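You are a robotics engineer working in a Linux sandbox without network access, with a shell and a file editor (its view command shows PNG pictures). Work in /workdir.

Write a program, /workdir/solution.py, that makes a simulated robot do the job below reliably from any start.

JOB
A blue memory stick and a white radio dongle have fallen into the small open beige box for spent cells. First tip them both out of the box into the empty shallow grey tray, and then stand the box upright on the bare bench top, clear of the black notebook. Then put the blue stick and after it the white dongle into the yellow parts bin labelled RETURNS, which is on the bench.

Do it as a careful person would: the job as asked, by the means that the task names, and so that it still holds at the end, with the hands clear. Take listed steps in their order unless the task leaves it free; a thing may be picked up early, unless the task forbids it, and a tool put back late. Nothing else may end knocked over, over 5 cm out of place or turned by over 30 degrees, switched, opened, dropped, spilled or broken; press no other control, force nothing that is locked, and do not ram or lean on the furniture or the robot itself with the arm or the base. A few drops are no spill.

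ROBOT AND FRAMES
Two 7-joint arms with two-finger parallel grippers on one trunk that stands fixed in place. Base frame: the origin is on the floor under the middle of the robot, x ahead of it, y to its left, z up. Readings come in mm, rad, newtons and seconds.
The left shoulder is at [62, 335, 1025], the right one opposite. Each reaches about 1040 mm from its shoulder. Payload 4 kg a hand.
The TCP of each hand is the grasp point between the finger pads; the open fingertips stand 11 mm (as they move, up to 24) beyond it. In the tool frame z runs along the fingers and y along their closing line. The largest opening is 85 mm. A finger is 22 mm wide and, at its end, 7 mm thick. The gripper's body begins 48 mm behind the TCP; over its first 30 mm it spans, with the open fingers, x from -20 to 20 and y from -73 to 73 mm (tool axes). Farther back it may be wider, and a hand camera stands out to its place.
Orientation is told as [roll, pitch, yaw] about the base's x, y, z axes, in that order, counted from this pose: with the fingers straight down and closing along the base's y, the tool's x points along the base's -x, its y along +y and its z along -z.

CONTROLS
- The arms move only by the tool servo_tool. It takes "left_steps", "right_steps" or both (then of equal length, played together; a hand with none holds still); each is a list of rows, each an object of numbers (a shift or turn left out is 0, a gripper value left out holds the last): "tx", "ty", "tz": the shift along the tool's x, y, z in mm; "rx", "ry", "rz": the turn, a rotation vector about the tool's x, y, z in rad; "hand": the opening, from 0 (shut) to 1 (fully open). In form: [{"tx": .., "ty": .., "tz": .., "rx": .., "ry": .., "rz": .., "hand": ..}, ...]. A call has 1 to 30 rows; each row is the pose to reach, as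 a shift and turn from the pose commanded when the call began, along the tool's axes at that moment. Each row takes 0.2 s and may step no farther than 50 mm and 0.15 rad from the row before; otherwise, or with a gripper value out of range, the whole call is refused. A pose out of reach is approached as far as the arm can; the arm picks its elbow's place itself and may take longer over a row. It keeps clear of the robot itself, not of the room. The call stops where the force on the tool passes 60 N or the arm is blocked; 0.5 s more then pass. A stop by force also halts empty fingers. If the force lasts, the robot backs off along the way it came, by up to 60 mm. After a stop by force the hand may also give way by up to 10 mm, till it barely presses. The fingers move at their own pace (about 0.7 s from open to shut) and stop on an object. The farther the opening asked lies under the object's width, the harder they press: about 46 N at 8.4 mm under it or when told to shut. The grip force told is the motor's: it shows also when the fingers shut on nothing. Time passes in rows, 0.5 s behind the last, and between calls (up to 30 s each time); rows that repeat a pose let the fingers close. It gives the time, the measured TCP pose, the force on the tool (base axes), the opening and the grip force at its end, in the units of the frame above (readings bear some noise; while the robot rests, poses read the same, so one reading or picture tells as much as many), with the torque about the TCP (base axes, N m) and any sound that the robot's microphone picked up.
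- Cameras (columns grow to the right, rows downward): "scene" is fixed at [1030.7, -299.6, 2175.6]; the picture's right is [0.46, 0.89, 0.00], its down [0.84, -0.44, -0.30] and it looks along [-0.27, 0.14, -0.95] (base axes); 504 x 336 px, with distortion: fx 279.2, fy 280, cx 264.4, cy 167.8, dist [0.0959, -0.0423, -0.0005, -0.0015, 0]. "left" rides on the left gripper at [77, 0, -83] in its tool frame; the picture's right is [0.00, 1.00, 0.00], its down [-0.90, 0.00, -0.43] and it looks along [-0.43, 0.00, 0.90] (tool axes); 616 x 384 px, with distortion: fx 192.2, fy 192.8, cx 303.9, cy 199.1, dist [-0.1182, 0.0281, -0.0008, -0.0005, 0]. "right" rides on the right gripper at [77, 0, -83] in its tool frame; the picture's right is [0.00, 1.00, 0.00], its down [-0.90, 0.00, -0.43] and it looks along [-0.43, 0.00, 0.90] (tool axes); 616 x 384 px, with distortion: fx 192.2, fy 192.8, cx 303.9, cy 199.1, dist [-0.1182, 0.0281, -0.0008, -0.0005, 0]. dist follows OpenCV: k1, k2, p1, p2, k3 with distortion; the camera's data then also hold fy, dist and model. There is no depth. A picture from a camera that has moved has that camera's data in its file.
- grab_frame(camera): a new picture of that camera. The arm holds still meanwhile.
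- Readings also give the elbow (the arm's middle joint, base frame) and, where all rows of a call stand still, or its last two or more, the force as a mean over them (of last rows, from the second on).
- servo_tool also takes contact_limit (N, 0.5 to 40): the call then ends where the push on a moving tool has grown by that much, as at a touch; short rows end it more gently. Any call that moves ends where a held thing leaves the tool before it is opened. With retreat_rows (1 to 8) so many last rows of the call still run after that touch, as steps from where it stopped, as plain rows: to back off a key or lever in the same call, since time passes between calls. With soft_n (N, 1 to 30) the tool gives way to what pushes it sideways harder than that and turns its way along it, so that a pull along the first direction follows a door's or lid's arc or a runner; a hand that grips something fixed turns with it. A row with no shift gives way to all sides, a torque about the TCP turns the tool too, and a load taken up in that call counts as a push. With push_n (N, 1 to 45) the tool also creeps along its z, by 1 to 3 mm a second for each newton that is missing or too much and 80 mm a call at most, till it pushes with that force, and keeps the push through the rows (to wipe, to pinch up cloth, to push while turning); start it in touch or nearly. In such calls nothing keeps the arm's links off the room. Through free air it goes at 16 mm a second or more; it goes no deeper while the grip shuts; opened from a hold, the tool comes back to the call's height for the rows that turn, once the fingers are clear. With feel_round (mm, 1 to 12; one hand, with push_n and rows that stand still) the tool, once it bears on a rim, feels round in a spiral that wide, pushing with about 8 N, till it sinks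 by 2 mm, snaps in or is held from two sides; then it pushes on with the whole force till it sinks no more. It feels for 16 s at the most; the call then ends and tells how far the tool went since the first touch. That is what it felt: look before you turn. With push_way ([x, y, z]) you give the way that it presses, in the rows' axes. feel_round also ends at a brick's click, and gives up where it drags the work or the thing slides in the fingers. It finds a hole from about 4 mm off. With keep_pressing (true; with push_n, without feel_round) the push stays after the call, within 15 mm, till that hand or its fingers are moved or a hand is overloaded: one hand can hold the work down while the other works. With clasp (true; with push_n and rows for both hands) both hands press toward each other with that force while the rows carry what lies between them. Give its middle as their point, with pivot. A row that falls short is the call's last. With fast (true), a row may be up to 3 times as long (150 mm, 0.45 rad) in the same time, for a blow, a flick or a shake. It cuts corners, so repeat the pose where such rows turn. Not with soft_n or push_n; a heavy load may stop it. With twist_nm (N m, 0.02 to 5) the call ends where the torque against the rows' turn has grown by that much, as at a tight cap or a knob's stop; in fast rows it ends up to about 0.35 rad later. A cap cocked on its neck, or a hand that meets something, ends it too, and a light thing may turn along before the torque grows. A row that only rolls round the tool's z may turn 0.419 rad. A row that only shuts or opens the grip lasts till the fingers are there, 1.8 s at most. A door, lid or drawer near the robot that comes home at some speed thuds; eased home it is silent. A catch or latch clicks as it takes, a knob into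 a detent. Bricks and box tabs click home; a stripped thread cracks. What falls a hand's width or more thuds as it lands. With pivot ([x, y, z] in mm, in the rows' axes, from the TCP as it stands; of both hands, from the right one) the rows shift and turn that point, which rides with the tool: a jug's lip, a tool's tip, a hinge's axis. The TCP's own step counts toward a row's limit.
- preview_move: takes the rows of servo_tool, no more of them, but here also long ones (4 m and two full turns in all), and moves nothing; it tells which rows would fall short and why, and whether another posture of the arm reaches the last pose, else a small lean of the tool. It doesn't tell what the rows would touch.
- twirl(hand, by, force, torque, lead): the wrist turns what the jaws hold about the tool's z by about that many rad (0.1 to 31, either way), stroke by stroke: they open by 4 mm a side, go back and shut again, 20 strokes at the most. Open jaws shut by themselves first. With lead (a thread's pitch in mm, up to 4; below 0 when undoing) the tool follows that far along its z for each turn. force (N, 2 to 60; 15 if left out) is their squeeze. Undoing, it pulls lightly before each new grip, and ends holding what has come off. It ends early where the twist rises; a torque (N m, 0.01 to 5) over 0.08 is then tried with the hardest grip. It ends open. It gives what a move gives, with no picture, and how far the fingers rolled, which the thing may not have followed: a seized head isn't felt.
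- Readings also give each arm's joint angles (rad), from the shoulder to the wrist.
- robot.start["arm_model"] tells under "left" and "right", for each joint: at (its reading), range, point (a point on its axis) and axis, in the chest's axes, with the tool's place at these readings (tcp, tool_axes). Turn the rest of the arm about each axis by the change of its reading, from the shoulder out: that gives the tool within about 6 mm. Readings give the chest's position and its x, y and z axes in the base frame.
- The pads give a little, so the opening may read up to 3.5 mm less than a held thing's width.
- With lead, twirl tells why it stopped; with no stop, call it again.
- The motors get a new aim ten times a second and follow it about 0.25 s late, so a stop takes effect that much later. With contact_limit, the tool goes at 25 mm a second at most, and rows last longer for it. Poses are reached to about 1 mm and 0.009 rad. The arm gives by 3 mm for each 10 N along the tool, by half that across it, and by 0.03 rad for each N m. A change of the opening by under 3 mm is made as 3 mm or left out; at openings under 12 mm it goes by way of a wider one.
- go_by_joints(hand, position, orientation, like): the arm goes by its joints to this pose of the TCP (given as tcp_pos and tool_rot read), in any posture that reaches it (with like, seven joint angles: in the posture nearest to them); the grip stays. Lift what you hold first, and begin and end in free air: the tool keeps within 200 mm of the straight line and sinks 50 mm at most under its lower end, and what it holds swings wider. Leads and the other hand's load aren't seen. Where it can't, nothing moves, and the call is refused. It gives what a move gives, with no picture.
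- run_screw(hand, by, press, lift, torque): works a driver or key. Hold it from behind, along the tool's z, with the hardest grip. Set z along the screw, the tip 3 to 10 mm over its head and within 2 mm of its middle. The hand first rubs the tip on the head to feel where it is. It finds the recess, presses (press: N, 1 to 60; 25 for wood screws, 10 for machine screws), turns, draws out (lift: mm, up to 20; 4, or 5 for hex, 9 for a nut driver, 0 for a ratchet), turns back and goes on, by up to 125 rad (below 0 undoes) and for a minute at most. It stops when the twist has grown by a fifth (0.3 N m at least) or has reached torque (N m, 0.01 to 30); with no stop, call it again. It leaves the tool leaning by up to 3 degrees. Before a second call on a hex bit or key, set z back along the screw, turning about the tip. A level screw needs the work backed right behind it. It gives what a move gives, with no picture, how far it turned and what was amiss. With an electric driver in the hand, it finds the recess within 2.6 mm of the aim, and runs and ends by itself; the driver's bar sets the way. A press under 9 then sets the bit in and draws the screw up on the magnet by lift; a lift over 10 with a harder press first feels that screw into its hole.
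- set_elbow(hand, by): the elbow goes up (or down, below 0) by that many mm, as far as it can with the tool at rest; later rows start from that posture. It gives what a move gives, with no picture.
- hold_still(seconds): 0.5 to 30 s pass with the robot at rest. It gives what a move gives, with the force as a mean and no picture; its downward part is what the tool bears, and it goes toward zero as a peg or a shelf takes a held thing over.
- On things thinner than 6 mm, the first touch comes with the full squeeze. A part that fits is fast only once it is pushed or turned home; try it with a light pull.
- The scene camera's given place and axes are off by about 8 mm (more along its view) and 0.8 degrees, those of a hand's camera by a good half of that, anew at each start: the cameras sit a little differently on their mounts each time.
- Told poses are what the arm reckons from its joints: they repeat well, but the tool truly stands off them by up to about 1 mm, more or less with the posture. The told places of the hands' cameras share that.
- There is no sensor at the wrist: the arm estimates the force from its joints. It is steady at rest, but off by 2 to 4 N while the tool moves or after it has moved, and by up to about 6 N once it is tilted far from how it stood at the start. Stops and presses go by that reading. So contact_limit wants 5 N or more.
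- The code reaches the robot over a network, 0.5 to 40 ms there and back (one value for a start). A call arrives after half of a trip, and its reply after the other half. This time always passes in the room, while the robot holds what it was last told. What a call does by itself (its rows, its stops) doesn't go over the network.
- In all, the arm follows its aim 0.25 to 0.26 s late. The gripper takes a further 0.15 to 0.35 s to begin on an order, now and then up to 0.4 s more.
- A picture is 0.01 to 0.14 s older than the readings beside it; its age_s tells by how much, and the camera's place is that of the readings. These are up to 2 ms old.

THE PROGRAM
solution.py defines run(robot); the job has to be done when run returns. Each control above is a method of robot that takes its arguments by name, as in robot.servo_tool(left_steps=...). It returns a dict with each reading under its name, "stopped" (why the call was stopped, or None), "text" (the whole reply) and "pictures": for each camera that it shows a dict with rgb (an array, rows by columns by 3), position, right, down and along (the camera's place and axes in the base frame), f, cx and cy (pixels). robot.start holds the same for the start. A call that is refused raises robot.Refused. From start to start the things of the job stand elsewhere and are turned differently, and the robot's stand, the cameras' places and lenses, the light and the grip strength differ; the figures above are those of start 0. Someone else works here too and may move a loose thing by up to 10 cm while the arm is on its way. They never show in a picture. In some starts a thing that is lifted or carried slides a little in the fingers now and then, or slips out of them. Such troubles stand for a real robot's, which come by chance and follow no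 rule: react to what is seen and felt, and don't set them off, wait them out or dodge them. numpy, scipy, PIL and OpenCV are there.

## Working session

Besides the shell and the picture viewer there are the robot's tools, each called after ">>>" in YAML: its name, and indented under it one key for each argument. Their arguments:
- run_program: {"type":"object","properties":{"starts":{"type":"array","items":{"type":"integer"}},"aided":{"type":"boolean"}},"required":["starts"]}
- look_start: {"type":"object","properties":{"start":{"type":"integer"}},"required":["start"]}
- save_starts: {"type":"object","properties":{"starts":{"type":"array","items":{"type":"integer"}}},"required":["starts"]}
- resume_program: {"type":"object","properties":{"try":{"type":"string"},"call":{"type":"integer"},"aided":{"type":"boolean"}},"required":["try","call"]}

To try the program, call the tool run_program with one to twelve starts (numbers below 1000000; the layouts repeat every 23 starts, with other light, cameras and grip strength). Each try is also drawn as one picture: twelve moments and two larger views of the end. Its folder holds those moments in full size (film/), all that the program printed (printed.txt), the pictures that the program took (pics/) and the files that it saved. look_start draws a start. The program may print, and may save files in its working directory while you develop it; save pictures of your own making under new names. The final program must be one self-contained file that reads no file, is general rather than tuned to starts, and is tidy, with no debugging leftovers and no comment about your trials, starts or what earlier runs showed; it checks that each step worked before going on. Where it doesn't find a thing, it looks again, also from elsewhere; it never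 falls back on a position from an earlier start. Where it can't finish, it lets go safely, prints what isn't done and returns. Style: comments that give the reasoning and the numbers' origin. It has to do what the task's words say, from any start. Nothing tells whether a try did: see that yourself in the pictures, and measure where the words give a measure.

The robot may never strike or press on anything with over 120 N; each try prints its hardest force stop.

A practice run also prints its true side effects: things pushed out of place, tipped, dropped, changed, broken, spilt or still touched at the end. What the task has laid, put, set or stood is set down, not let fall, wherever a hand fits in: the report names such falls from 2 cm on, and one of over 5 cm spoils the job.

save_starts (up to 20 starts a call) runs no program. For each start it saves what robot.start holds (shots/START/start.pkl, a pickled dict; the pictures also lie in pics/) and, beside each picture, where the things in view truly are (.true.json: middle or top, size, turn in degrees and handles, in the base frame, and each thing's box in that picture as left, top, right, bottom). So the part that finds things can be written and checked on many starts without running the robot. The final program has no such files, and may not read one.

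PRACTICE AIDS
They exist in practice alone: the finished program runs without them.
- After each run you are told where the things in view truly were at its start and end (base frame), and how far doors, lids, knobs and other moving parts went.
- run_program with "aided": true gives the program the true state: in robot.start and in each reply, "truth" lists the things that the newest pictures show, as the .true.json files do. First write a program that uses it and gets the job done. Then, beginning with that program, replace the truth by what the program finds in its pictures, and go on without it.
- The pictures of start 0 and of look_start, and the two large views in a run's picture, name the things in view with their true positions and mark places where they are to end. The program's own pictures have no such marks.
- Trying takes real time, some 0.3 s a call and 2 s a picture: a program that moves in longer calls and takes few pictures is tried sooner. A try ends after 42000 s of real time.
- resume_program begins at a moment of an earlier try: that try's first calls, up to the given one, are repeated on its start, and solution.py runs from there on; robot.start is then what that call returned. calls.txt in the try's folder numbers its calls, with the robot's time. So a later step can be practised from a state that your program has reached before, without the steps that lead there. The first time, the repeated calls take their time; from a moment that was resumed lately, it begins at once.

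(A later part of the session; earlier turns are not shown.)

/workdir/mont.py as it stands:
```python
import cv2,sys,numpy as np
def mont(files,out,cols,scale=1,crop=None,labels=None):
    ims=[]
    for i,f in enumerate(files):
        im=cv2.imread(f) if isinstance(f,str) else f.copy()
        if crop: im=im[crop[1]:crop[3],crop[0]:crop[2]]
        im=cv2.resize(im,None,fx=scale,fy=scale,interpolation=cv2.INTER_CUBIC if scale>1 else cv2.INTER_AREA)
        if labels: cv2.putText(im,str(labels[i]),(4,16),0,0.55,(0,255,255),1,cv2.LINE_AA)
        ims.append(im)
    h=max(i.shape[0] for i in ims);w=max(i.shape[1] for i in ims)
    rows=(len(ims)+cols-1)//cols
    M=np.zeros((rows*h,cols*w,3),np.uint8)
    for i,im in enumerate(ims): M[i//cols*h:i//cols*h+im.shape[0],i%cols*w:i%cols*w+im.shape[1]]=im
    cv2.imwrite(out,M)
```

View /workdir/m1.png

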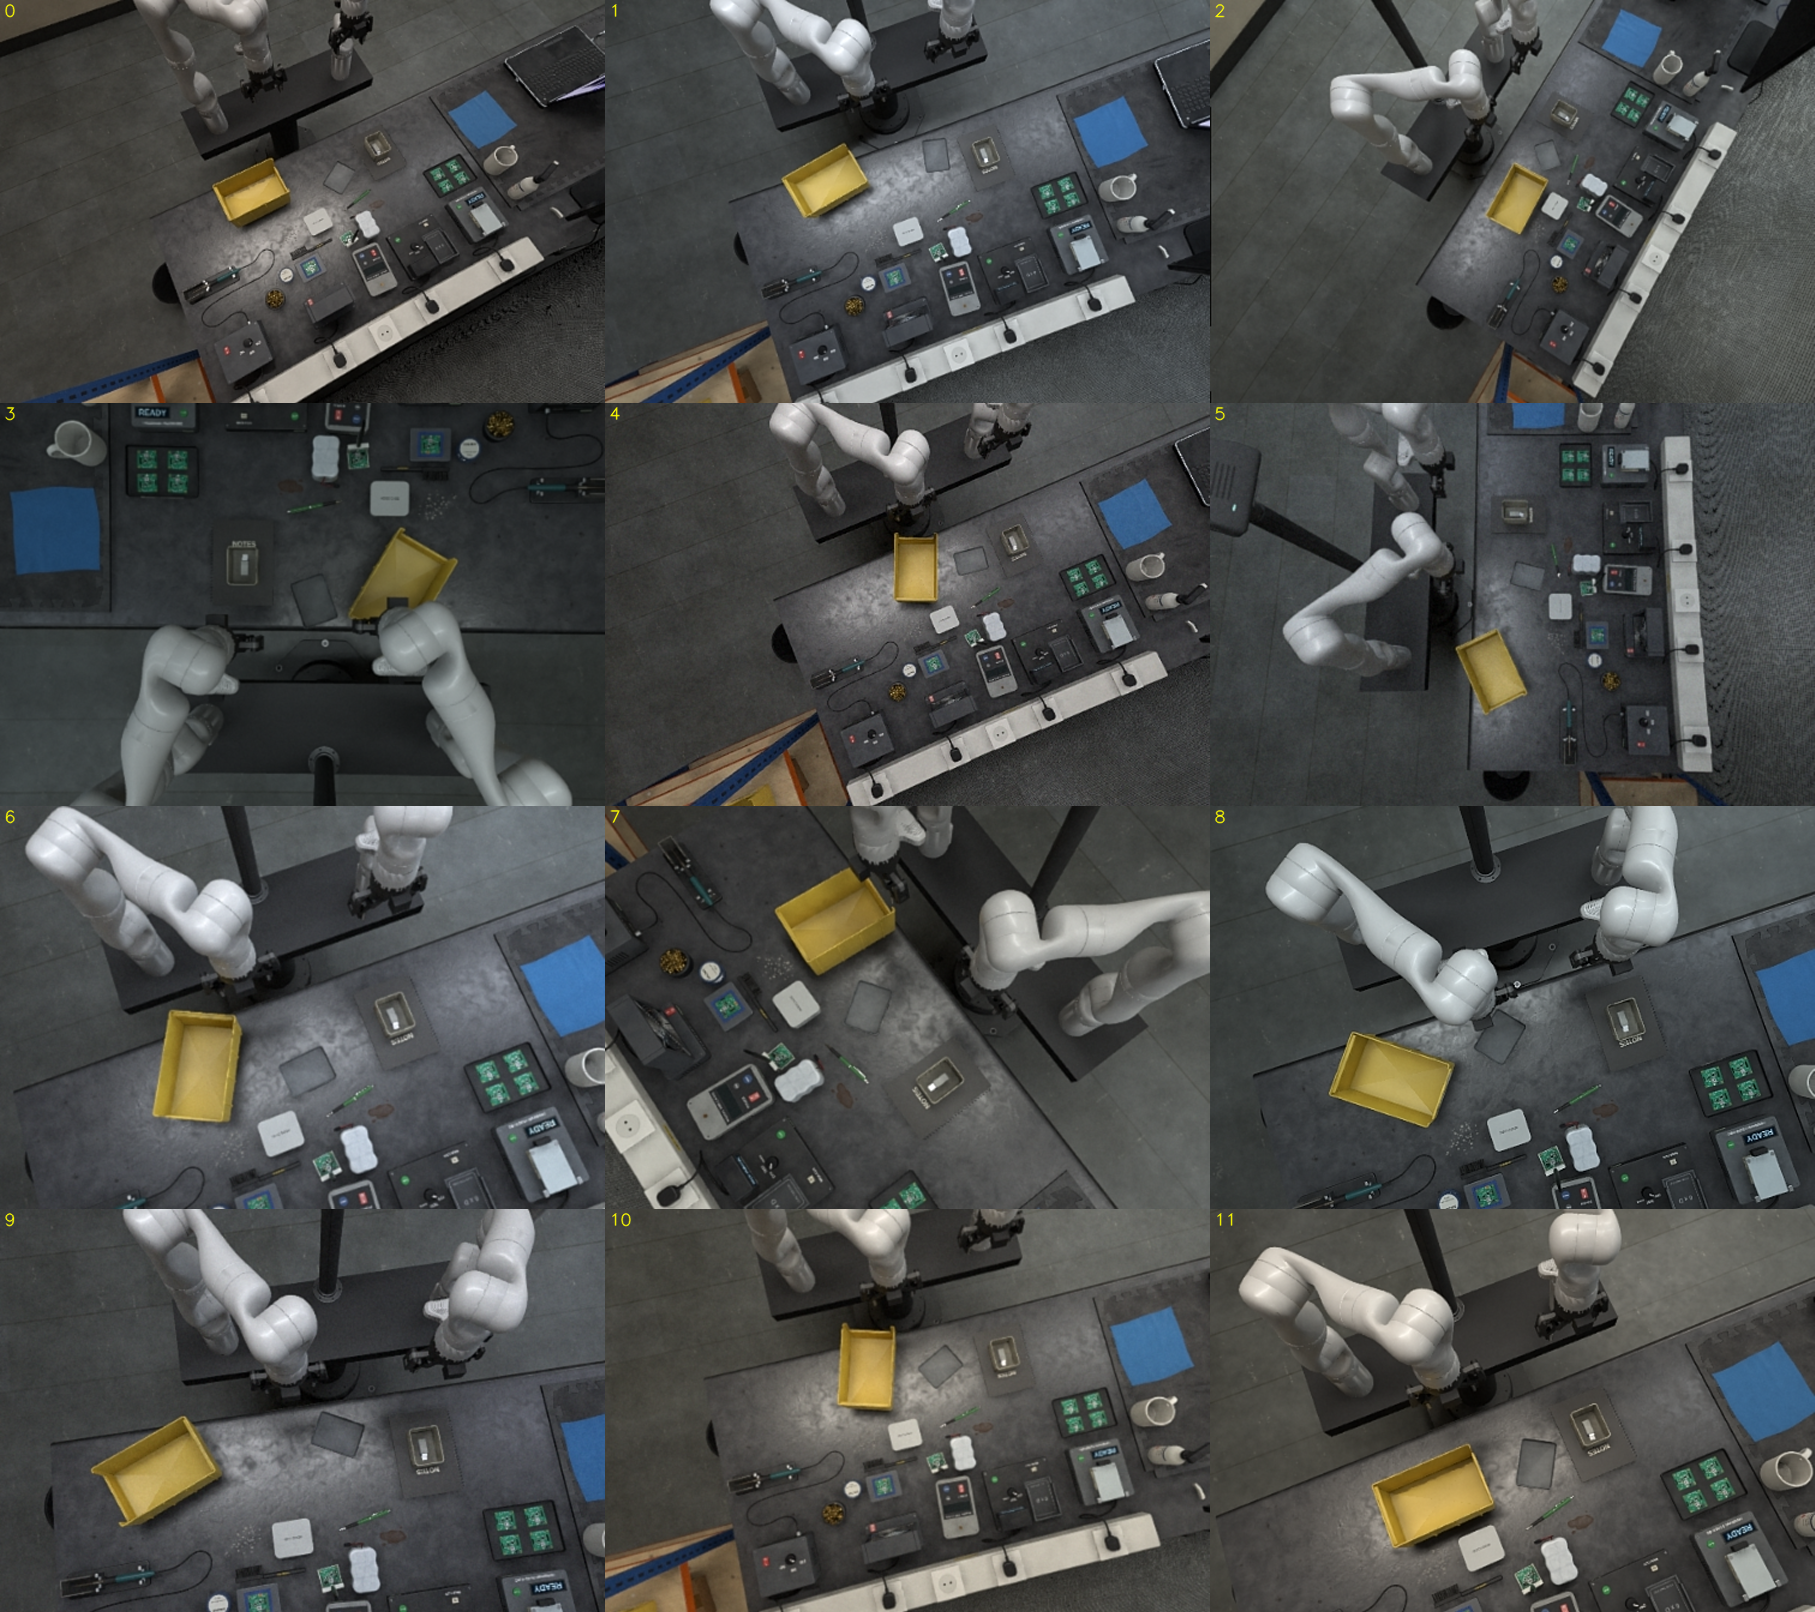

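View /workdir/m2.png

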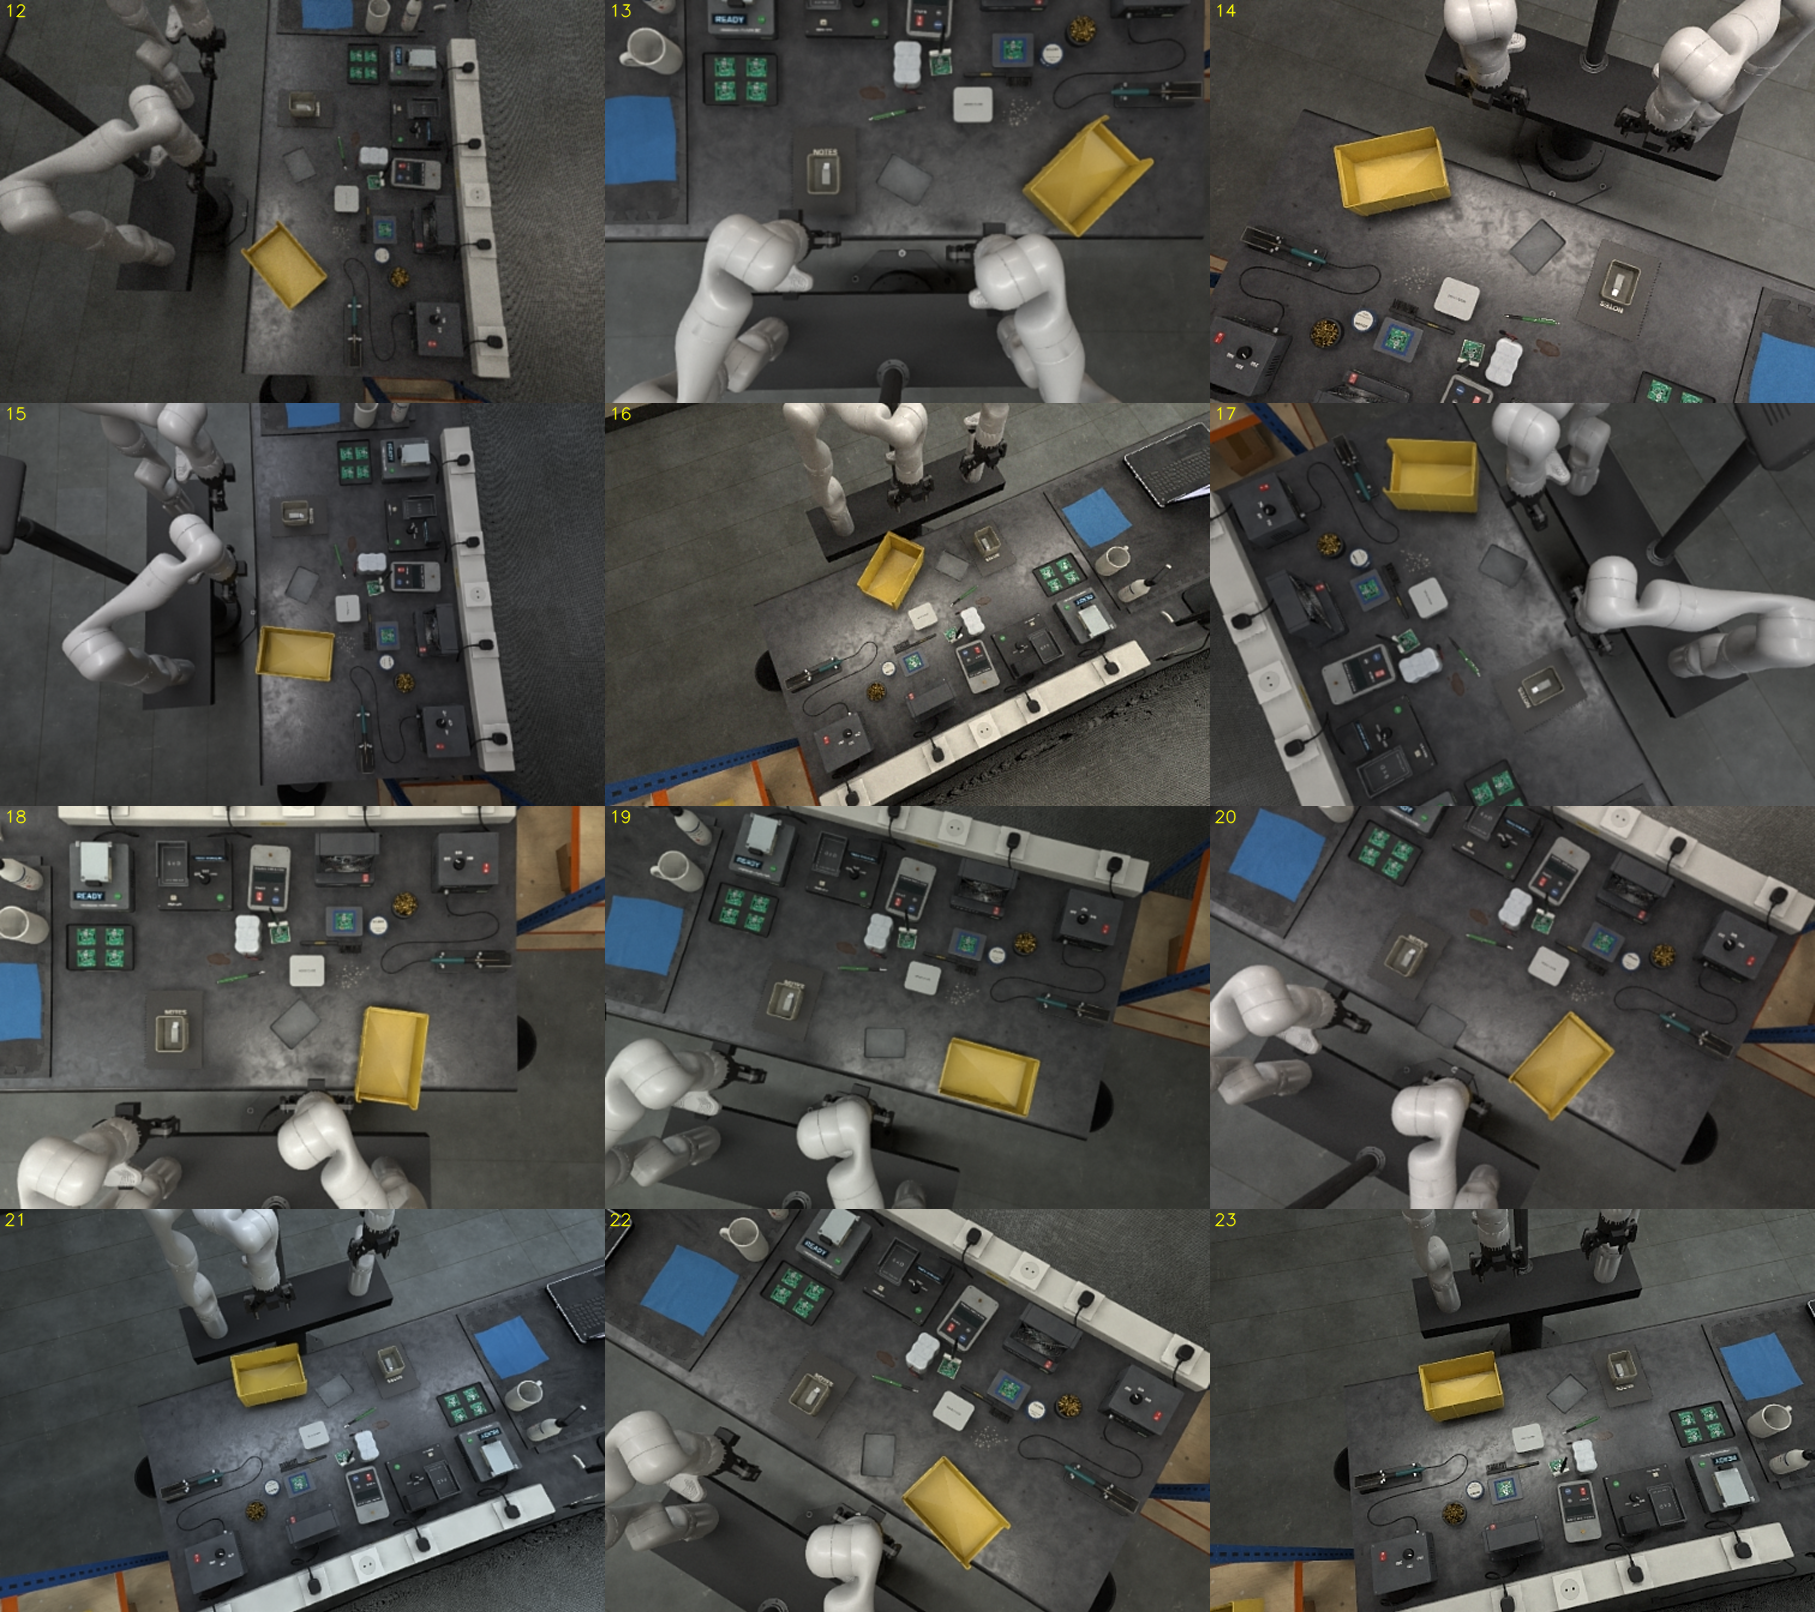

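```bash
cd /workdir; cat > solution.py <<'E'
import numpy as np, pickle, cv2, time
from scipy.spatial.transform import Rotation as Rot
R0=np.diag([-1.,1,-1])
def rpy(r): return Rot.from_euler('xyz',r).as_matrix()@R0
def ori(yaw,pitch=0): return rpy([0,np.radians(pitch),np.radians(yaw)])
class A:
    def __init__(s,robot): s.r=robot; s.last=robot.start
    def pose(s,h): return np.array(s.last[h+'_tcp_pos']),rpy(s.last[h+'_tool_rot'])
    def rows(s,h,p,R,hand=None,step=40,turn=.13):
        p0,Ra=s.pose(h); d=Ra.T@(np.array(p)-p0); w=Rot.from_matrix(Ra.T@R).as_rotvec()
        n=int(max(1,np.ceil(np.linalg.norm(d)/step),np.ceil(np.linalg.norm(w)/turn)))
        out=[]
        for i in range(1,n+1):
            r=dict(zip(['tx','ty','tz','rx','ry','rz'],map(float,np.r_[d,w]*i/n)))
            if hand is not None: r['hand']=hand
            out.append(r)
        return out
    def move(s,h,p,R,hand=None,**k):
        s.last=s.r.servo_tool(**{h+'_steps':s.rows(h,p,R,hand)},**k); return s.last
def run(robot):
    a=A(robot)
    T={t['name']:t for t in robot.start['truth']} if isinstance(robot.start['truth'],list) else robot.start['truth']
    print(robot.start['truth'])
    b=np.array(T['spent cell box']['centre']); t=np.array(T['flashed board tray']['centre']); n=np.array(T['parts bin']['centre'])
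    r=robot.preview_move(left_steps=a.rows('left',[500,-500,1100],ori(0))); print({k:v for k,v in r.items() if k!='pictures'})
    r=robot.preview_move(left_steps=a.rows('left',[500,200,1100],ori(-90))); print(r['text'])
    r=robot.preview_move(left_steps=a.rows('left',[500,200,1100],ori(90))); print(r['text'])
    r=a.move('left',b+[-10,0,140],ori(0,15)); print({k:(v if k!='pictures' else list(v)) for k,v in r.items()})
    r=robot.grab_frame(camera='left'); print({k:(v if k!='pictures' else list(v)) for k,v in r.items()})
    r=a.move('left',b+[-50,0,60],ori(0,-30)); r=robot.grab_frame(camera='left'); r=robot.grab_frame(camera='scene')
    r=a.move('left',b+[-30,0,140],ori(0,0))
    r=a.move('left',t+[0,0,90],ori(0,0)); r=robot.grab_frame(camera='left')
    r=a.move('left',[400,350,1150],ori(0,0))
    r=a.move('right',n+[0,0,200],ori(0,0)); r=robot.grab_frame(camera='right')
    r=a.move('right',n+[0,250,150],ori(-90,0)); r=robot.grab_frame(camera='right')
E
```

```text
(no output)
```

>>> run_program:
  starts: [0]
  aided: true

```text
start 0: the program ran to its end; ended at 19 s after 16 calls; force stops 0; side effects: none; picture: runs/003_start0/film.png
truly, at the start (base frame, mm): spent cell box middle [580.0, 200.0, 953.0], turned 0.0 degrees; flashed board tray middle [615.0, 14.0, 917.0], turned -58.0 degrees; bench top top [730.0, -90.0, 910.0], turned -90.0 degrees; parts bin middle [545.0, -317.0, 972.0], turned -179.0 degrees; radio dongle middle [576.0, 200.0, 939.0], turned -90.0 degrees; notebook middle [590.0, 210.0, 916.0], turned -90.0 degrees
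truly, at the end (base frame, mm): spent cell box middle [580.0, 200.0, 953.0], turned 0.0 degrees; flashed board tray middle [615.0, 14.0, 917.0], turned -58.0 degrees; bench top top [730.0, -90.0, 910.0], turned -90.0 degrees; parts bin middle [545.0, -317.0, 972.0], turned -179.0 degrees; radio dongle middle [576.0, 200.0, 939.0], turned -90.0 degrees; case lid middle [745.0, -150.0, 945.0], turned -90.0 degrees; pen middle [730.0, 30.0, 915.0], turned -78.0 degrees; field case middle [745.0, -150.0, 927.0], turned -90.0 degrees; battery lead middle [785.0, 6.0, 934.0]; pack 09 battery plug middle [782.0, -21.0, 914.0], turned -2.0 degrees; notebook middle [590.0, 210.0, 916.0], turned -90.0 degrees; antenna middle [869.0, -73.0, 1042.0], turned -84.0 degrees; battery pack middle [840.0, 5.0, 939.0], turned -92.0 degrees; sensor node middle [850.0, -75.0, 930.0], turned -84.0 degrees; bench brush middle [811.0, -214.0, 916.0], turned -90.0 degrees; sweep button middle [932.0, -68.0, 948.0], slid to -0.0 (shut 0.0, open 2.0)
truly, parts that move: sweep button slides from 0 (shut) to 2 (open) mm: -0 at the start, -0 to -0 on the way, -0 at the end
'centre': [745.0, -150.0, 945.0], 'size': [91.0, 81.0, 12.0], 'yaw': -90.0, 'tilt': 0, 'foot_top_z': [939.0, 951.0]}], 'pictures': []}
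{'stopped': None, 'text': 'taken', 'taken': '', 'truth': [{'name': 'spent cell box', 'centre': [580.0, 200.0, 953.0], 'size': [90.0, 70.0, 60.0], 'yaw': 0.0, 'tilt': 0, 'foot_top_z': [923.0, 983.0]}, {'name': 'flashed board tray', 'centre': [615.0, 14.0, 917.0], 'size': [120.0, 90.0, 14.0], 'yaw': -58.0, 'tilt': 0, 'foot_top_z': [910.0, 924.0]}, {'name': 'bench top', 'top': [730.0, -90.0, 910.0], 'size': [1160.0, 560.0], 'yaw': -90.0}, {'name': 'memory stick', 'centre': [578.0, 200.0, 931.0], 'size': [18.0, 8.0, 40.0], 'yaw': -90.0, 'tilt': 90, 'foot_top_z': [927.0, 935.0]}, {'name': 'parts bin', 'centre': [545.0, -317.0, 972.0], 'size': [150.0, 235.0, 125.0], 'yaw': -179.0, 'tilt': 0, 'foot_top_z': [910.0, 1035.0], 'handles': [[544.0, -203.0, 975.0]]}, {'name': 'radio dongle', 'centre': [576.0, 200.0, 939.0], 'size': [19.0, 9.0, 38.0], 'yaw': -90.0, 'tilt': 90, 'foot_top_z': [935.0, 944.0]}, {'name': 'notebook', 'centre': [590.0, 210.0, 916.0], 'size': [155.0, 210.0, 13.0], 'yaw': -90.0, 'tilt': 0, 'foot_top_z': [910.0, 923.0]}, {'name': 'pen', 'centre': [730.0, 30.0, 915.0], 'size': [142.0, 12.0, 10.0], 'yaw': -78.0, 'tilt': 0, 'foot_top_z': [910.0, 920.0]}, {'name': 'radio board', 'centre': [782.0, 368.0, 918.0], 'size': [46.0, 43.0, 8.0], 'yaw': -93.0, 'tilt': 0, 'foot_top_z': [914.0, 922.0]}, {'name': 'battery lead', 'centre': [785.0, 6.0, 934.0], 'corners': [[793.0, 6.0, 963.0], [784.0, 15.0, 934.0], [782.0, -15.0, 914.0], [782.0, -15.0, 914.0]], 'top_z': 963.0}, {'name': 'blank board tray', 'centre': [810.0, 405.0, 917.0], 'size': [175.0, 125.0, 14.0], 'yaw': -90.0, 'tilt': 0, 'foot_top_z': [910.0, 924.0]}, {'name': 'radio board', 'centre': [839.0, 368.0, 918.0], 'size': [46.0, 43.0, 8.0], 'yaw': -91.0, 'tilt': 0, 'foot_top_z': [914.0, 922.0]}, {'name': 'battery pack',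 'centre': [840.0, 5.0, 939.0], 'size': [63.0, 96.0, 58.0], 'yaw': -92.0, 'tilt': 0, 'foot_top_z': [910.0, 968.0]}, {'name': 'radio board', 'centre': [782.0, 442.0, 918.0], 'size': [46.0, 43.0, 8.0], 'yaw': -88.0, 'tilt': 0, 'foot_top_z': [914.0, 922.0]}, {'name': 'radio board', 'centre': [839.0, 442.0, 918.0], 'size': [46.0, 43.0, 8.0], 'yaw': -89.0, 'tilt': 0, 'foot_top_z': [914.0, 922.0]}, {'name': 'antenna', 'centre': [869.0, -73.0, 1042.0], 'size': [12.0, 12.0, 182.0], 'yaw': -84.0, 'tilt': 0, 'foot_top_z': [951.0, 1133.0]}], 'pictures': ['left']}
```

```bash
cd /workdir; ls runs/003_start0 runs/003_start0/pics; cat runs/003_start0/calls.txt | cut -c1-200; python3 - <<'E'
import re
t=open('runs/003_start0/printed.txt').read().split('\n')
for l in t[1:]:
    l=re.sub(r"'truth': \[.*\]\}\]","",l)
    print(l[:1500])
E
python3 -c "
from mont import *
import glob
f=sorted(glob.glob('runs/003_start0/pics/*.png'))
f=[x for x in f if '000_' not in x and 'scene' not in x]
mont(f[:4],'m1.png',2,1.5)"
```

```text
runs/003_start0:
calls.txt
film
film.png
pics
printed.txt
solution.py

runs/003_start0/pics:
000_left.json
000_left.png
000_right.json
000_right.png
000_scene.json
000_scene.png
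005_left.json
005_left.png
007_left.json
007_left.png
008_scene.json
008_scene.png
011_left.json
011_left.png
015_right.json
015_right.png
018_right.json
018_right.png
1 0.1 s preview_move
2 0.1 s preview_move
3 0.1 s preview_move
4 2.2 s servo_tool
5 2.2 s grab_frame
6 4.3 s servo_tool
7 4.3 s grab_frame
8 4.3 s grab_frame
9 5.8 s servo_tool
10 8.4 s servo_tool
11 8.4 s grab_frame
12 12.7 s servo_tool
13 15.4 s servo_tool
14 15.4 s grab_frame
15 19.2 s servo_tool
16 19.2 s grab_frame
{'stopped': None, 'text': 'left hand would fall short: row 6, 7, 8, 9, 10, 11, 12, 13, 14, 15, 16, 17, 18 (row 6: the arm would meet the other arm; short by 12.0 mm and 0.0 rad; no clear posture reaches the last pose from here)', 'left hand would fall short': 'row 6, 7, 8, 9, 10, 11, 12, 13, 14, 15, 16, 17, 18 (row 6: the arm would meet the other arm; short by 12.0 mm and 0.0 rad; no clear posture reaches the last pose from here)', }
left hand would fall short: row 10, 11, 12, 13 (row 10: joint 6, 7 at its end (1 is at the shoulder); short by 14.0 mm and 0.105 rad; another posture of the arm reaches the last pose)
every row is in reach
{'stopped': None, 'text': "time_s: 2.2\nleft_tcp_pos: [569.9, 200.4, 1092.8]\nleft_tool_rot: [0.0, 0.267, 0.004]\nleft_force: [-1.0, -0.5, 0.4]\nleft_torque: [0.2, 0.02, 0.29]\nleft_grip_width: 85.1\nleft_grasp_force: 0.1\nleft_joint angles: [0.213, 0.791, 0.0, 0.553, -0.063, 2.056, 2.902]\nleft_elbow: [353.0, 271.8, 1321.0]\nright_tcp_pos: [351.4, -134.5, 1225.6]\nright_tool_rot: [0.002, 0.003, -0.005]\nright_force: [0.8, -0.8, 1.5]\nright_torque: [0.1, 0.14, 0.02]\nright_grip_width: 85.1\nright_grasp_force: 0.1\nright_joint angles: [0.527, 0.124, -0.07, 1.148, 0.005, 1.873, 2.543]\nright_elbow: [106.7, -308.8, 1442.0]\nleft joints allow a turn about the tool's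 z of: [0.175, -5.934]\nchest position: [-0.2, 0.2, 1024.7]\nchest axes: [[1.0, 0.0, 0.0001], [0.0, 1.0, 0.0], [-0.0001, 0.0, 1.0]]", 'time_s': 2.2, 'left_tcp_pos': [569.9, 200.4, 1092.8], 'left_tool_rot': [0.0, 0.267, 0.004], 'left_force': [-1.0, -0.5, 0.4], 'left_torque': [0.2, 0.02, 0.29], 'left_grip_width': 85.1, 'left_grasp_force': 0.1, 'left_joint angles': [0.213, 0.791, 0.0, 0.553, -0.063, 2.056, 2.902], 'left_elbow': [353.0, 271.8, 1321.0], 'right_tcp_pos': [351.4, -134.5, 1225.6], 'right_tool_rot': [0.002, 0.003, -0.005], 'right_force': [0.8, -0.8, 1.5], 'right_torque': [0.1, 0.14, 0.02], 'right_grip_width': 85.1, 'right_grasp_force': 0.1, 'right_joint angles': [0.527, 0.124, -0.07, 1.148, 0.005, 1.873, 2.543], 'right_elbow': [106.7, -308.8, 1442.0], "left joints allow a turn about the tool's z of": [0.175, -5
{'stopped': None, 'text': 'taken', 'taken': '', , 'pictures': ['left']}
```

View /workdir/m1.png

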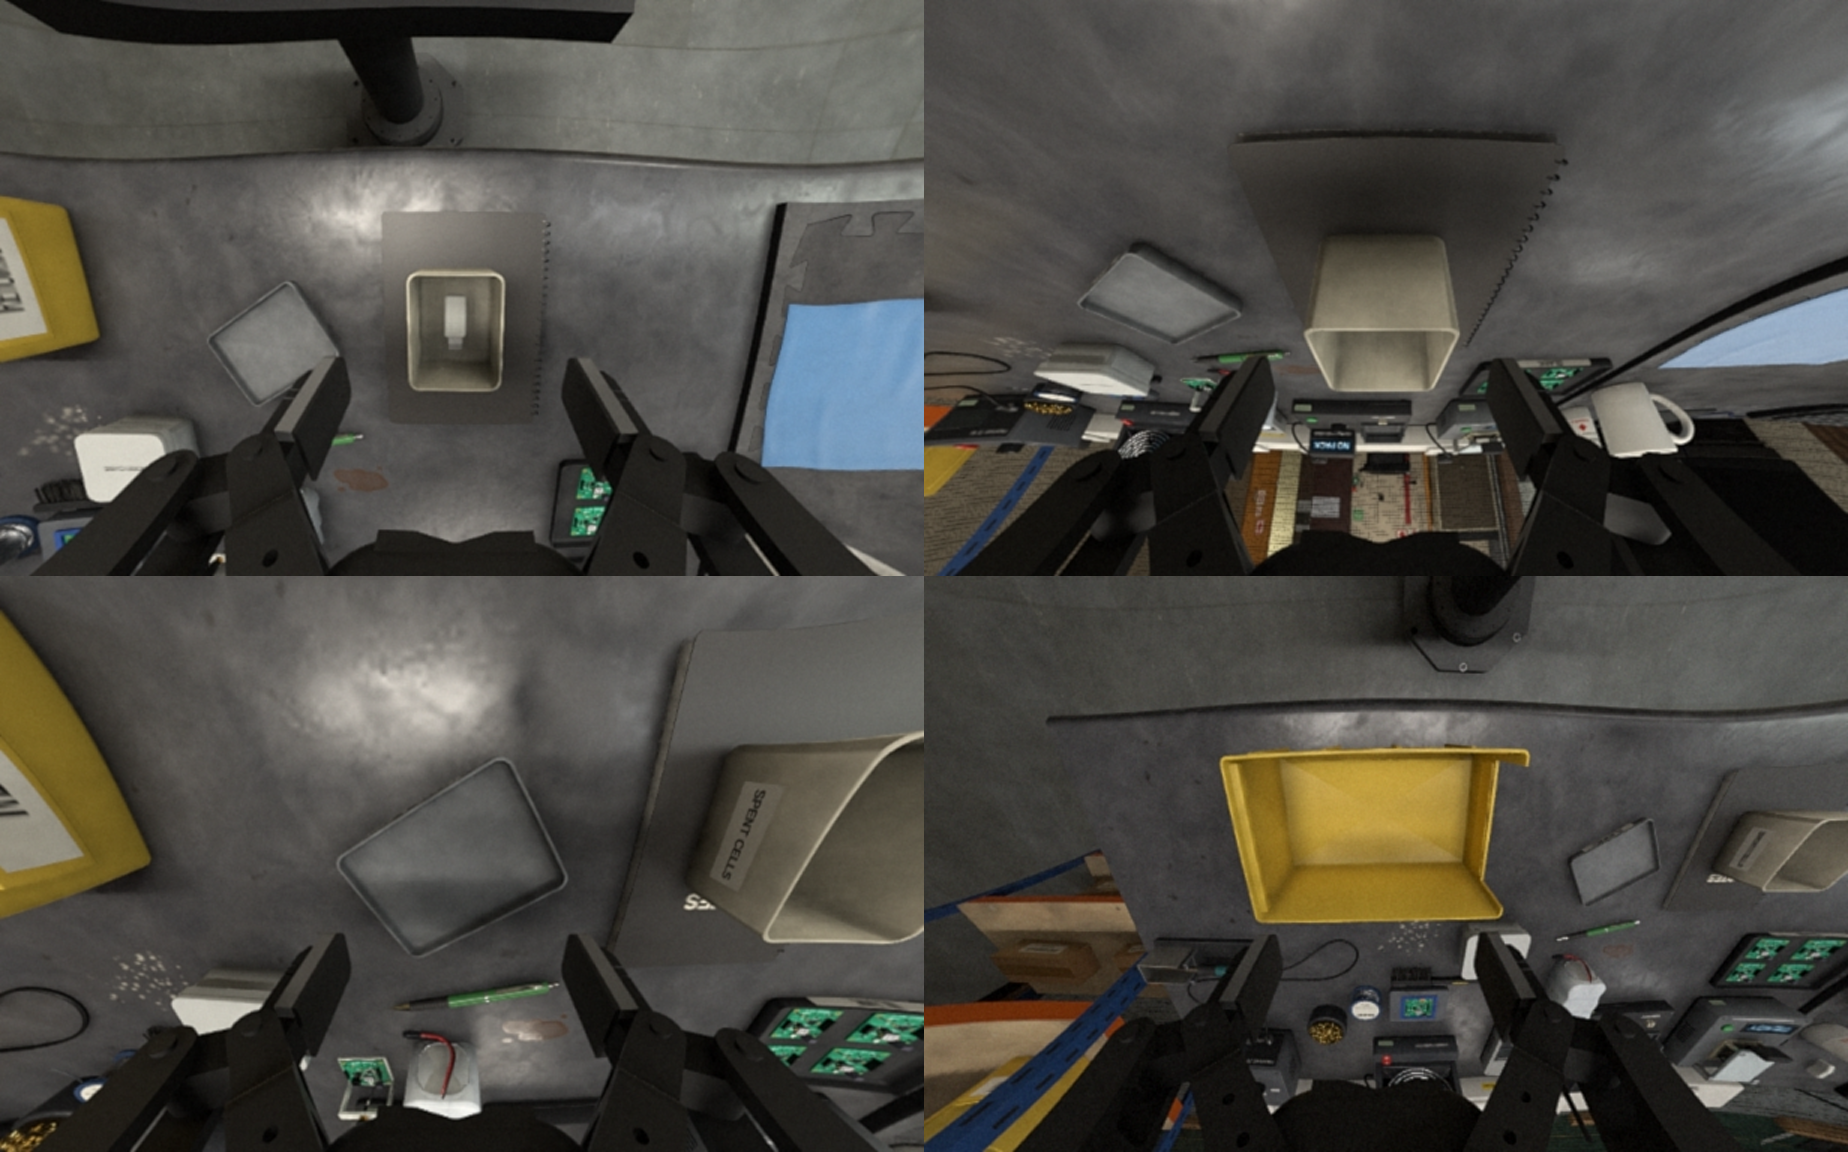

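```bash
cd /workdir; cat > devlib.py <<'E'
import numpy as np, pickle, cv2, time
from scipy.spatial.transform import Rotation as Rot
R0=np.diag([-1.,1,-1])
def rpy(r): return Rot.from_euler('xyz',r).as_matrix()@R0
def ori(yaw,pitch=0): return rpy([0,np.radians(pitch),np.radians(yaw)])
def Rz(d): return Rot.from_euler('z',d,degrees=True).as_matrix()
def Ry(d): return Rot.from_euler('y',d,degrees=True).as_matrix()
class A:
    def __init__(s,robot): s.r=robot; s.last=robot.start; s.T={}; s.up(robot.start); s.pics=[]
    def up(s,r):
        s.seen={t['name']:t for t in r.get('truth',[])}
        s.T.update(s.seen)
    def pose(s,h): return np.array(s.last[h+'_tcp_pos']),rpy(s.last[h+'_tool_rot'])
    def rows(s,h,way,hand=None,step=40,turn=.13):
        p0,Ra=s.pose(h); out=[]; pa,Qa=p0,Ra
        for p,R in way:
            p=np.array(p,float); w=Rot.from_matrix(Qa.T@R).as_rotvec()
            n=int(max(1,np.ceil(np.linalg.norm(p-pa)/step),np.ceil(np.linalg.norm(w)/turn)))
            for i in range(1,n+1): out.append((pa+(p-pa)*i/n,Qa@Rot.from_rotvec(w*i/n).as_matrix()))
            pa,Qa=p,R
        return out
    def enc(s,h,poses,hand=None):
        p0,Ra=s.pose(h); o=[]
        for p,R in poses:
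            r=dict(zip(['tx','ty','tz','rx','ry','rz'],map(float,np.r_[Ra.T@(p-p0),Rot.from_matrix(Ra.T@R).as_rotvec()])))
            if hand is not None: r['hand']=hand
            o.append(r)
        return o
    def path(s,h,way,hand=None,step=40,turn=.13,**k):
        P=s.rows(h,way,hand,step,turn)
        while P:
            s.last=s.r.servo_tool(**{h+'_steps':s.enc(h,P[:30],hand)},**k); P=P[30:]; s.up(s.last)
            if s.last['stopped']: print('STOP',s.last['stopped']); break
        for l in s.last['text'].split('\n'):
            if not l.startswith(('time_s','left_','right_','chest')) and 'joints allow' not in l: print('   >',l)
        return s.last
    def move(s,h,p,R,**k): return s.path(h,[(p,R)],**k)
    def grip(s,h,v):
        s.last=s.r.servo_tool(**{h+'_steps':[{'hand':v}]}); return s.last[h+'_grip_width']
    def look(s,c,tag=''):
        r=s.r.grab_frame(camera=c); s.up(r); p=dict(r['pictures'][c]); p['tag']=tag; p['cam']=c; p['truth']=dict(s.T); p['seen']=list(s.seen); p['state']={k:v for k,v in s.last.items() if k not in('pictures','truth','text')}; s.pics.append(p); return p
    def save(s): pickle.dump(s.pics,open('pics.pkl','wb'))
    def show(s,*names):
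        for n in names:
            t=s.seen.get(n)
            print('   ',n,None if t is None else (t['centre'],t['yaw'],t['tilt'],t['foot_top_z']))
E
cat > exp1.py <<'E'
def run(robot):
    a=A(robot)
    a.move('right',[380,-400,1200],ori(0))
    b=np.array(a.T['spent cell box']['centre'])
    a.move('left',b+[-60,0,130],ori(0,0)); a.look('left','box'); a.show('spent cell box','flashed board tray','parts bin')
    b=np.array(a.T['spent cell box']['centre']); by=a.T['spent cell box']['yaw']
    al=50
    g=b+Rz(by)@[-17,0,8]; Rg=ori(by,-al)
    a.move('left',g-Rg[:,2]*70,Rg); a.look('left','pre'); a.show('spent cell box')
    a.move('left',g,Rg,step=15); print('grip',a.grip('left',0.5)); a.look('left','held')
    a.move('left',g+[0,0,40],Rg,step=15); a.look('left','lifted'); a.show('spent cell box')
    t=np.array(a.T['flashed board tray']['centre']); ty=a.T['flashed board tray']['yaw']
    d=(ty-45)%180+45
    print('pour dir',d)
    rel=np.array([-62,0,-22.])
    u=Rz(d)@[1,0,0]
    def P(th,back,h): 
        L=np.array([t[0],t[1],910+h])-u*back
        return L+Rz(d)@Ry(th)@rel, ori(d,th-al)
    a.path('left',[(g+[0,0,70],ori(by+0,0)),P(50,22,85)])
    a.path('left',[P(th,22,22+max(0,60*np.cos(np.radians(th)))) for th in range(55,91,5)])
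    for th in range(95,131,5):
        a.path('left',[P(th-k,22,22) for k in (4,3,2,1,0)])
        a.look('scene'); print(th,a.last['left_joint angles'],a.last['left_elbow'],a.last['left_force']); a.show('memory stick','radio dongle')
    a.path('left',[P(130,35,30),P(125,40,60)],step=5)
    a.path('left',[P(50,0,120)])
    a.move('left',[t[0],t[1],1000],ori(d,0)) if False else None
    s=np.array([b[0],b[1]+180,910+38.])
    a.path('left',[(s+[0,0,70],ori(0,0)),(s+[0,0,30],ori(0,-al)),(s+[0,0,8],ori(0,-al))])
    a.move('left',s+[0,0,-5],ori(0,-al),step=2,contact_limit=6); print(a.last['left_tcp_pos'],a.last['left_force'])
    a.grip('left',1)
    p,R=a.pose('left'); a.move('left',p-R[:,2]*70+[0,0,30],R)
    a.move('left',[380,380,1180],ori(0))
    a.move('right',[t[0]-60,t[1],1100],ori(0))
    a.move('right',[t[0]+20,t[1],985],ori(0)); a.look('right','tray'); a.show('memory stick','radio dongle','flashed board tray','spent cell box')
    a.save()
E
cat devlib.py exp1.py > solution.py
```

```text
(no output)
```

>>> run_program:
  starts: [4]
  aided: true

```text
start 4: the program ran to its end; ended at 58 s after 38 calls; force stops 0; side effects: none; picture: runs/004_start4/film.png
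truly, at the start (base frame, mm): spent cell box middle [530.0, 250.0, 953.0], turned 0.0 degrees; flashed board tray middle [530.0, 83.0, 917.0], turned -98.0 degrees; bench top top [680.0, -40.0, 910.0], turned -90.0 degrees; parts bin middle [489.0, -125.0, 972.0], turned -113.0 degrees; radio dongle middle [526.0, 250.0, 939.0], turned -90.0 degrees; notebook middle [540.0, 260.0, 916.0], turned -90.0 degrees; case lid middle [695.0, -100.0, 945.0], turned -90.0 degrees; field case middle [695.0, -100.0, 927.0], turned -90.0 degrees
truly, at the end (base frame, mm): spent cell box middle [551.0, 429.0, 940.0], turned 0.0 degrees; flashed board tray middle [530.0, 83.0, 917.0], turned -98.0 degrees; bench top top [680.0, -40.0, 910.0], turned -90.0 degrees; memory stick middle [531.0, 90.0, 927.0], turned -17.0 degrees; parts bin middle [489.0, -126.0, 973.0], turned -113.0 degrees; radio dongle middle [528.0, 82.0, 918.0], turned -16.0 degrees; pen middle [680.0, 80.0, 915.0], turned -78.0 degrees; notebook middle [540.0, 260.0, 916.0], turned -90.0 degrees; battery lead middle [735.0, 56.0, 934.0]; pack 09 battery plug middle [732.0, 29.0, 914.0], turned -2.0 degrees; case lid middle [695.0, -100.0, 945.0], turned -90.0 degrees; field case middle [695.0, -100.0, 927.0], turned -90.0 degrees; battery pack middle [790.0, 55.0, 939.0], turned -92.0 degrees; sensor node middle [800.0, -25.0, 930.0], turned -84.0 degrees; antenna middle [819.0, -23.0, 1042.0], turned -84.0 degrees; bench brush middle [761.0, -164.0, 916.0], turned -90.0 degrees
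truly, parts that move: analyser switch turns from -12 (shut) to 12 (open) degrees: -12 at the start, -12 to -12 on the way, -12 at the end; top bench drawer slides from 0 (shut) to 380 (open) mm: 0 at the start, 0 to 0 on the way, 0 at the end
    spent cell box ([530.0, 250.0, 953.0], 0.0, 0, [923.0, 983.0])
    flashed board tray ([530.0, 83.0, 917.0], -98.0, 0, [910.0, 924.0])
    parts bin ([489.0, -125.0, 972.0], -113.0, 0, [910.0, 1035.0])
    spent cell box ([530.0, 250.0, 953.0], 0.0, 0, [923.0, 983.0])
grip 70.0
    spent cell box ([530.0, 250.0, 993.0], 0.0, 0, [963.0, 1023.0])
pour dir 82.0
95 [0.031, 0.592, -0.162, 1.527, -0.78, 1.148, 1.916] [294.0, 327.9, 1374.2] [-1.3, 0.8, -0.9]
    memory stick None
    radio dongle None
100 [-0.038, 0.616, -0.199, 1.557, -0.85, 1.162, 2.014] [301.9, 345.2, 1368.9] [-3.8, 1.7, 1.3]
    memory stick None
    radio dongle None
105 [-0.099, 0.653, -0.229, 1.569, -0.906, 1.192, 2.091] [313.0, 361.0, 1360.0] [-3.1, 2.2, -0.8]
    memory stick None
    radio dongle None
110 [-0.154, 0.693, -0.257, 1.587, -0.955, 1.22, 2.166] [322.9, 376.1, 1350.0] [-1.3, 2.6, -1.2]
    memory stick None
    radio dongle None
115 [-0.211, 0.744, -0.288, 1.595, -1.004, 1.258, 2.246] [336.0, 394.9, 1336.1] [-4.2, 0.8, -0.5]
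    memory stick None
    radio dongle None
120 [-0.251, 0.796, -0.312, 1.599, -1.035, 1.293, 2.304] [347.8, 410.0, 1321.2] [-2.2, 2.2, 0.0]
    memory stick None
    radio dongle None
125 [-0.29, 0.853, -0.337, 1.597, -1.066, 1.333, 2.356] [361.0, 426.0, 1303.0] [-0.3, 4.0, -1.3]
    memory stick None
    radio dongle None
130 [-0.316, 0.911, -0.342, 1.599, -1.101, 1.379, 2.426] [372.9, 438.0, 1283.8] [0.2, 4.5, 1.2]
    memory stick None
    radio dongle None
STOP stopped in row 4 (left hand): the force on the tool changed by as much as was asked; the commanded pose now lies on the row's line, as far along as the tool got
   > stopped in row 4 (left hand): the force on the tool changed by as much as was asked; the commanded pose now lies on the row's line, as far along as the tool got
[531.0, 429.4, 952.1] [-1.0, 1.3, -0.1]
    memory stick ([531.0, 90.0, 927.0], -17.0, 90, [923.0, 931.0])
    radio dongle ([528.0, 82.0, 918.0], -16.0, 90, [914.0, 923.0])
    flashed board tray ([530.0, 83.0, 917.0], -98.0, 0, [910.0, 924.0])
    spent cell box ([551.0, 429.0, 940.0], 0.0, 0, [910.0, 970.0])
```

```bash
cd /workdir; ls runs/004_start4 runs/004_start4/film | head -40; python3 -c "
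from mont import *
import pickle,glob
f=glob.glob('runs/004_start4/**/pics.pkl',recursive=True)+glob.glob('pics.pkl'); print(f)
P=pickle.load(open(f[0],'rb'))
ims=[p['rgb'][...,::-1] for p in P if p['cam']!='scene']
mont(ims[1:3]+ims[4:5]+[cv2.resize(ims[4][100:292,150:458],None,fx=2,fy=2,interpolation=cv2.INTER_CUBIC)],'m1.png',2,1)"
```

```text
runs/004_start4:
calls.txt
film
film.png
pics
pics.pkl
printed.txt
solution.py

runs/004_start4/film:
00_0s.png
01_7s.png
02_20s.png
03_24s.png
04_27s.png
05_28s.png
06_31s.png
07_33s.png
08_40s.png
09_45s.png
10_58s.png
11_58s.png
['runs/004_start4/pics.pkl']
```

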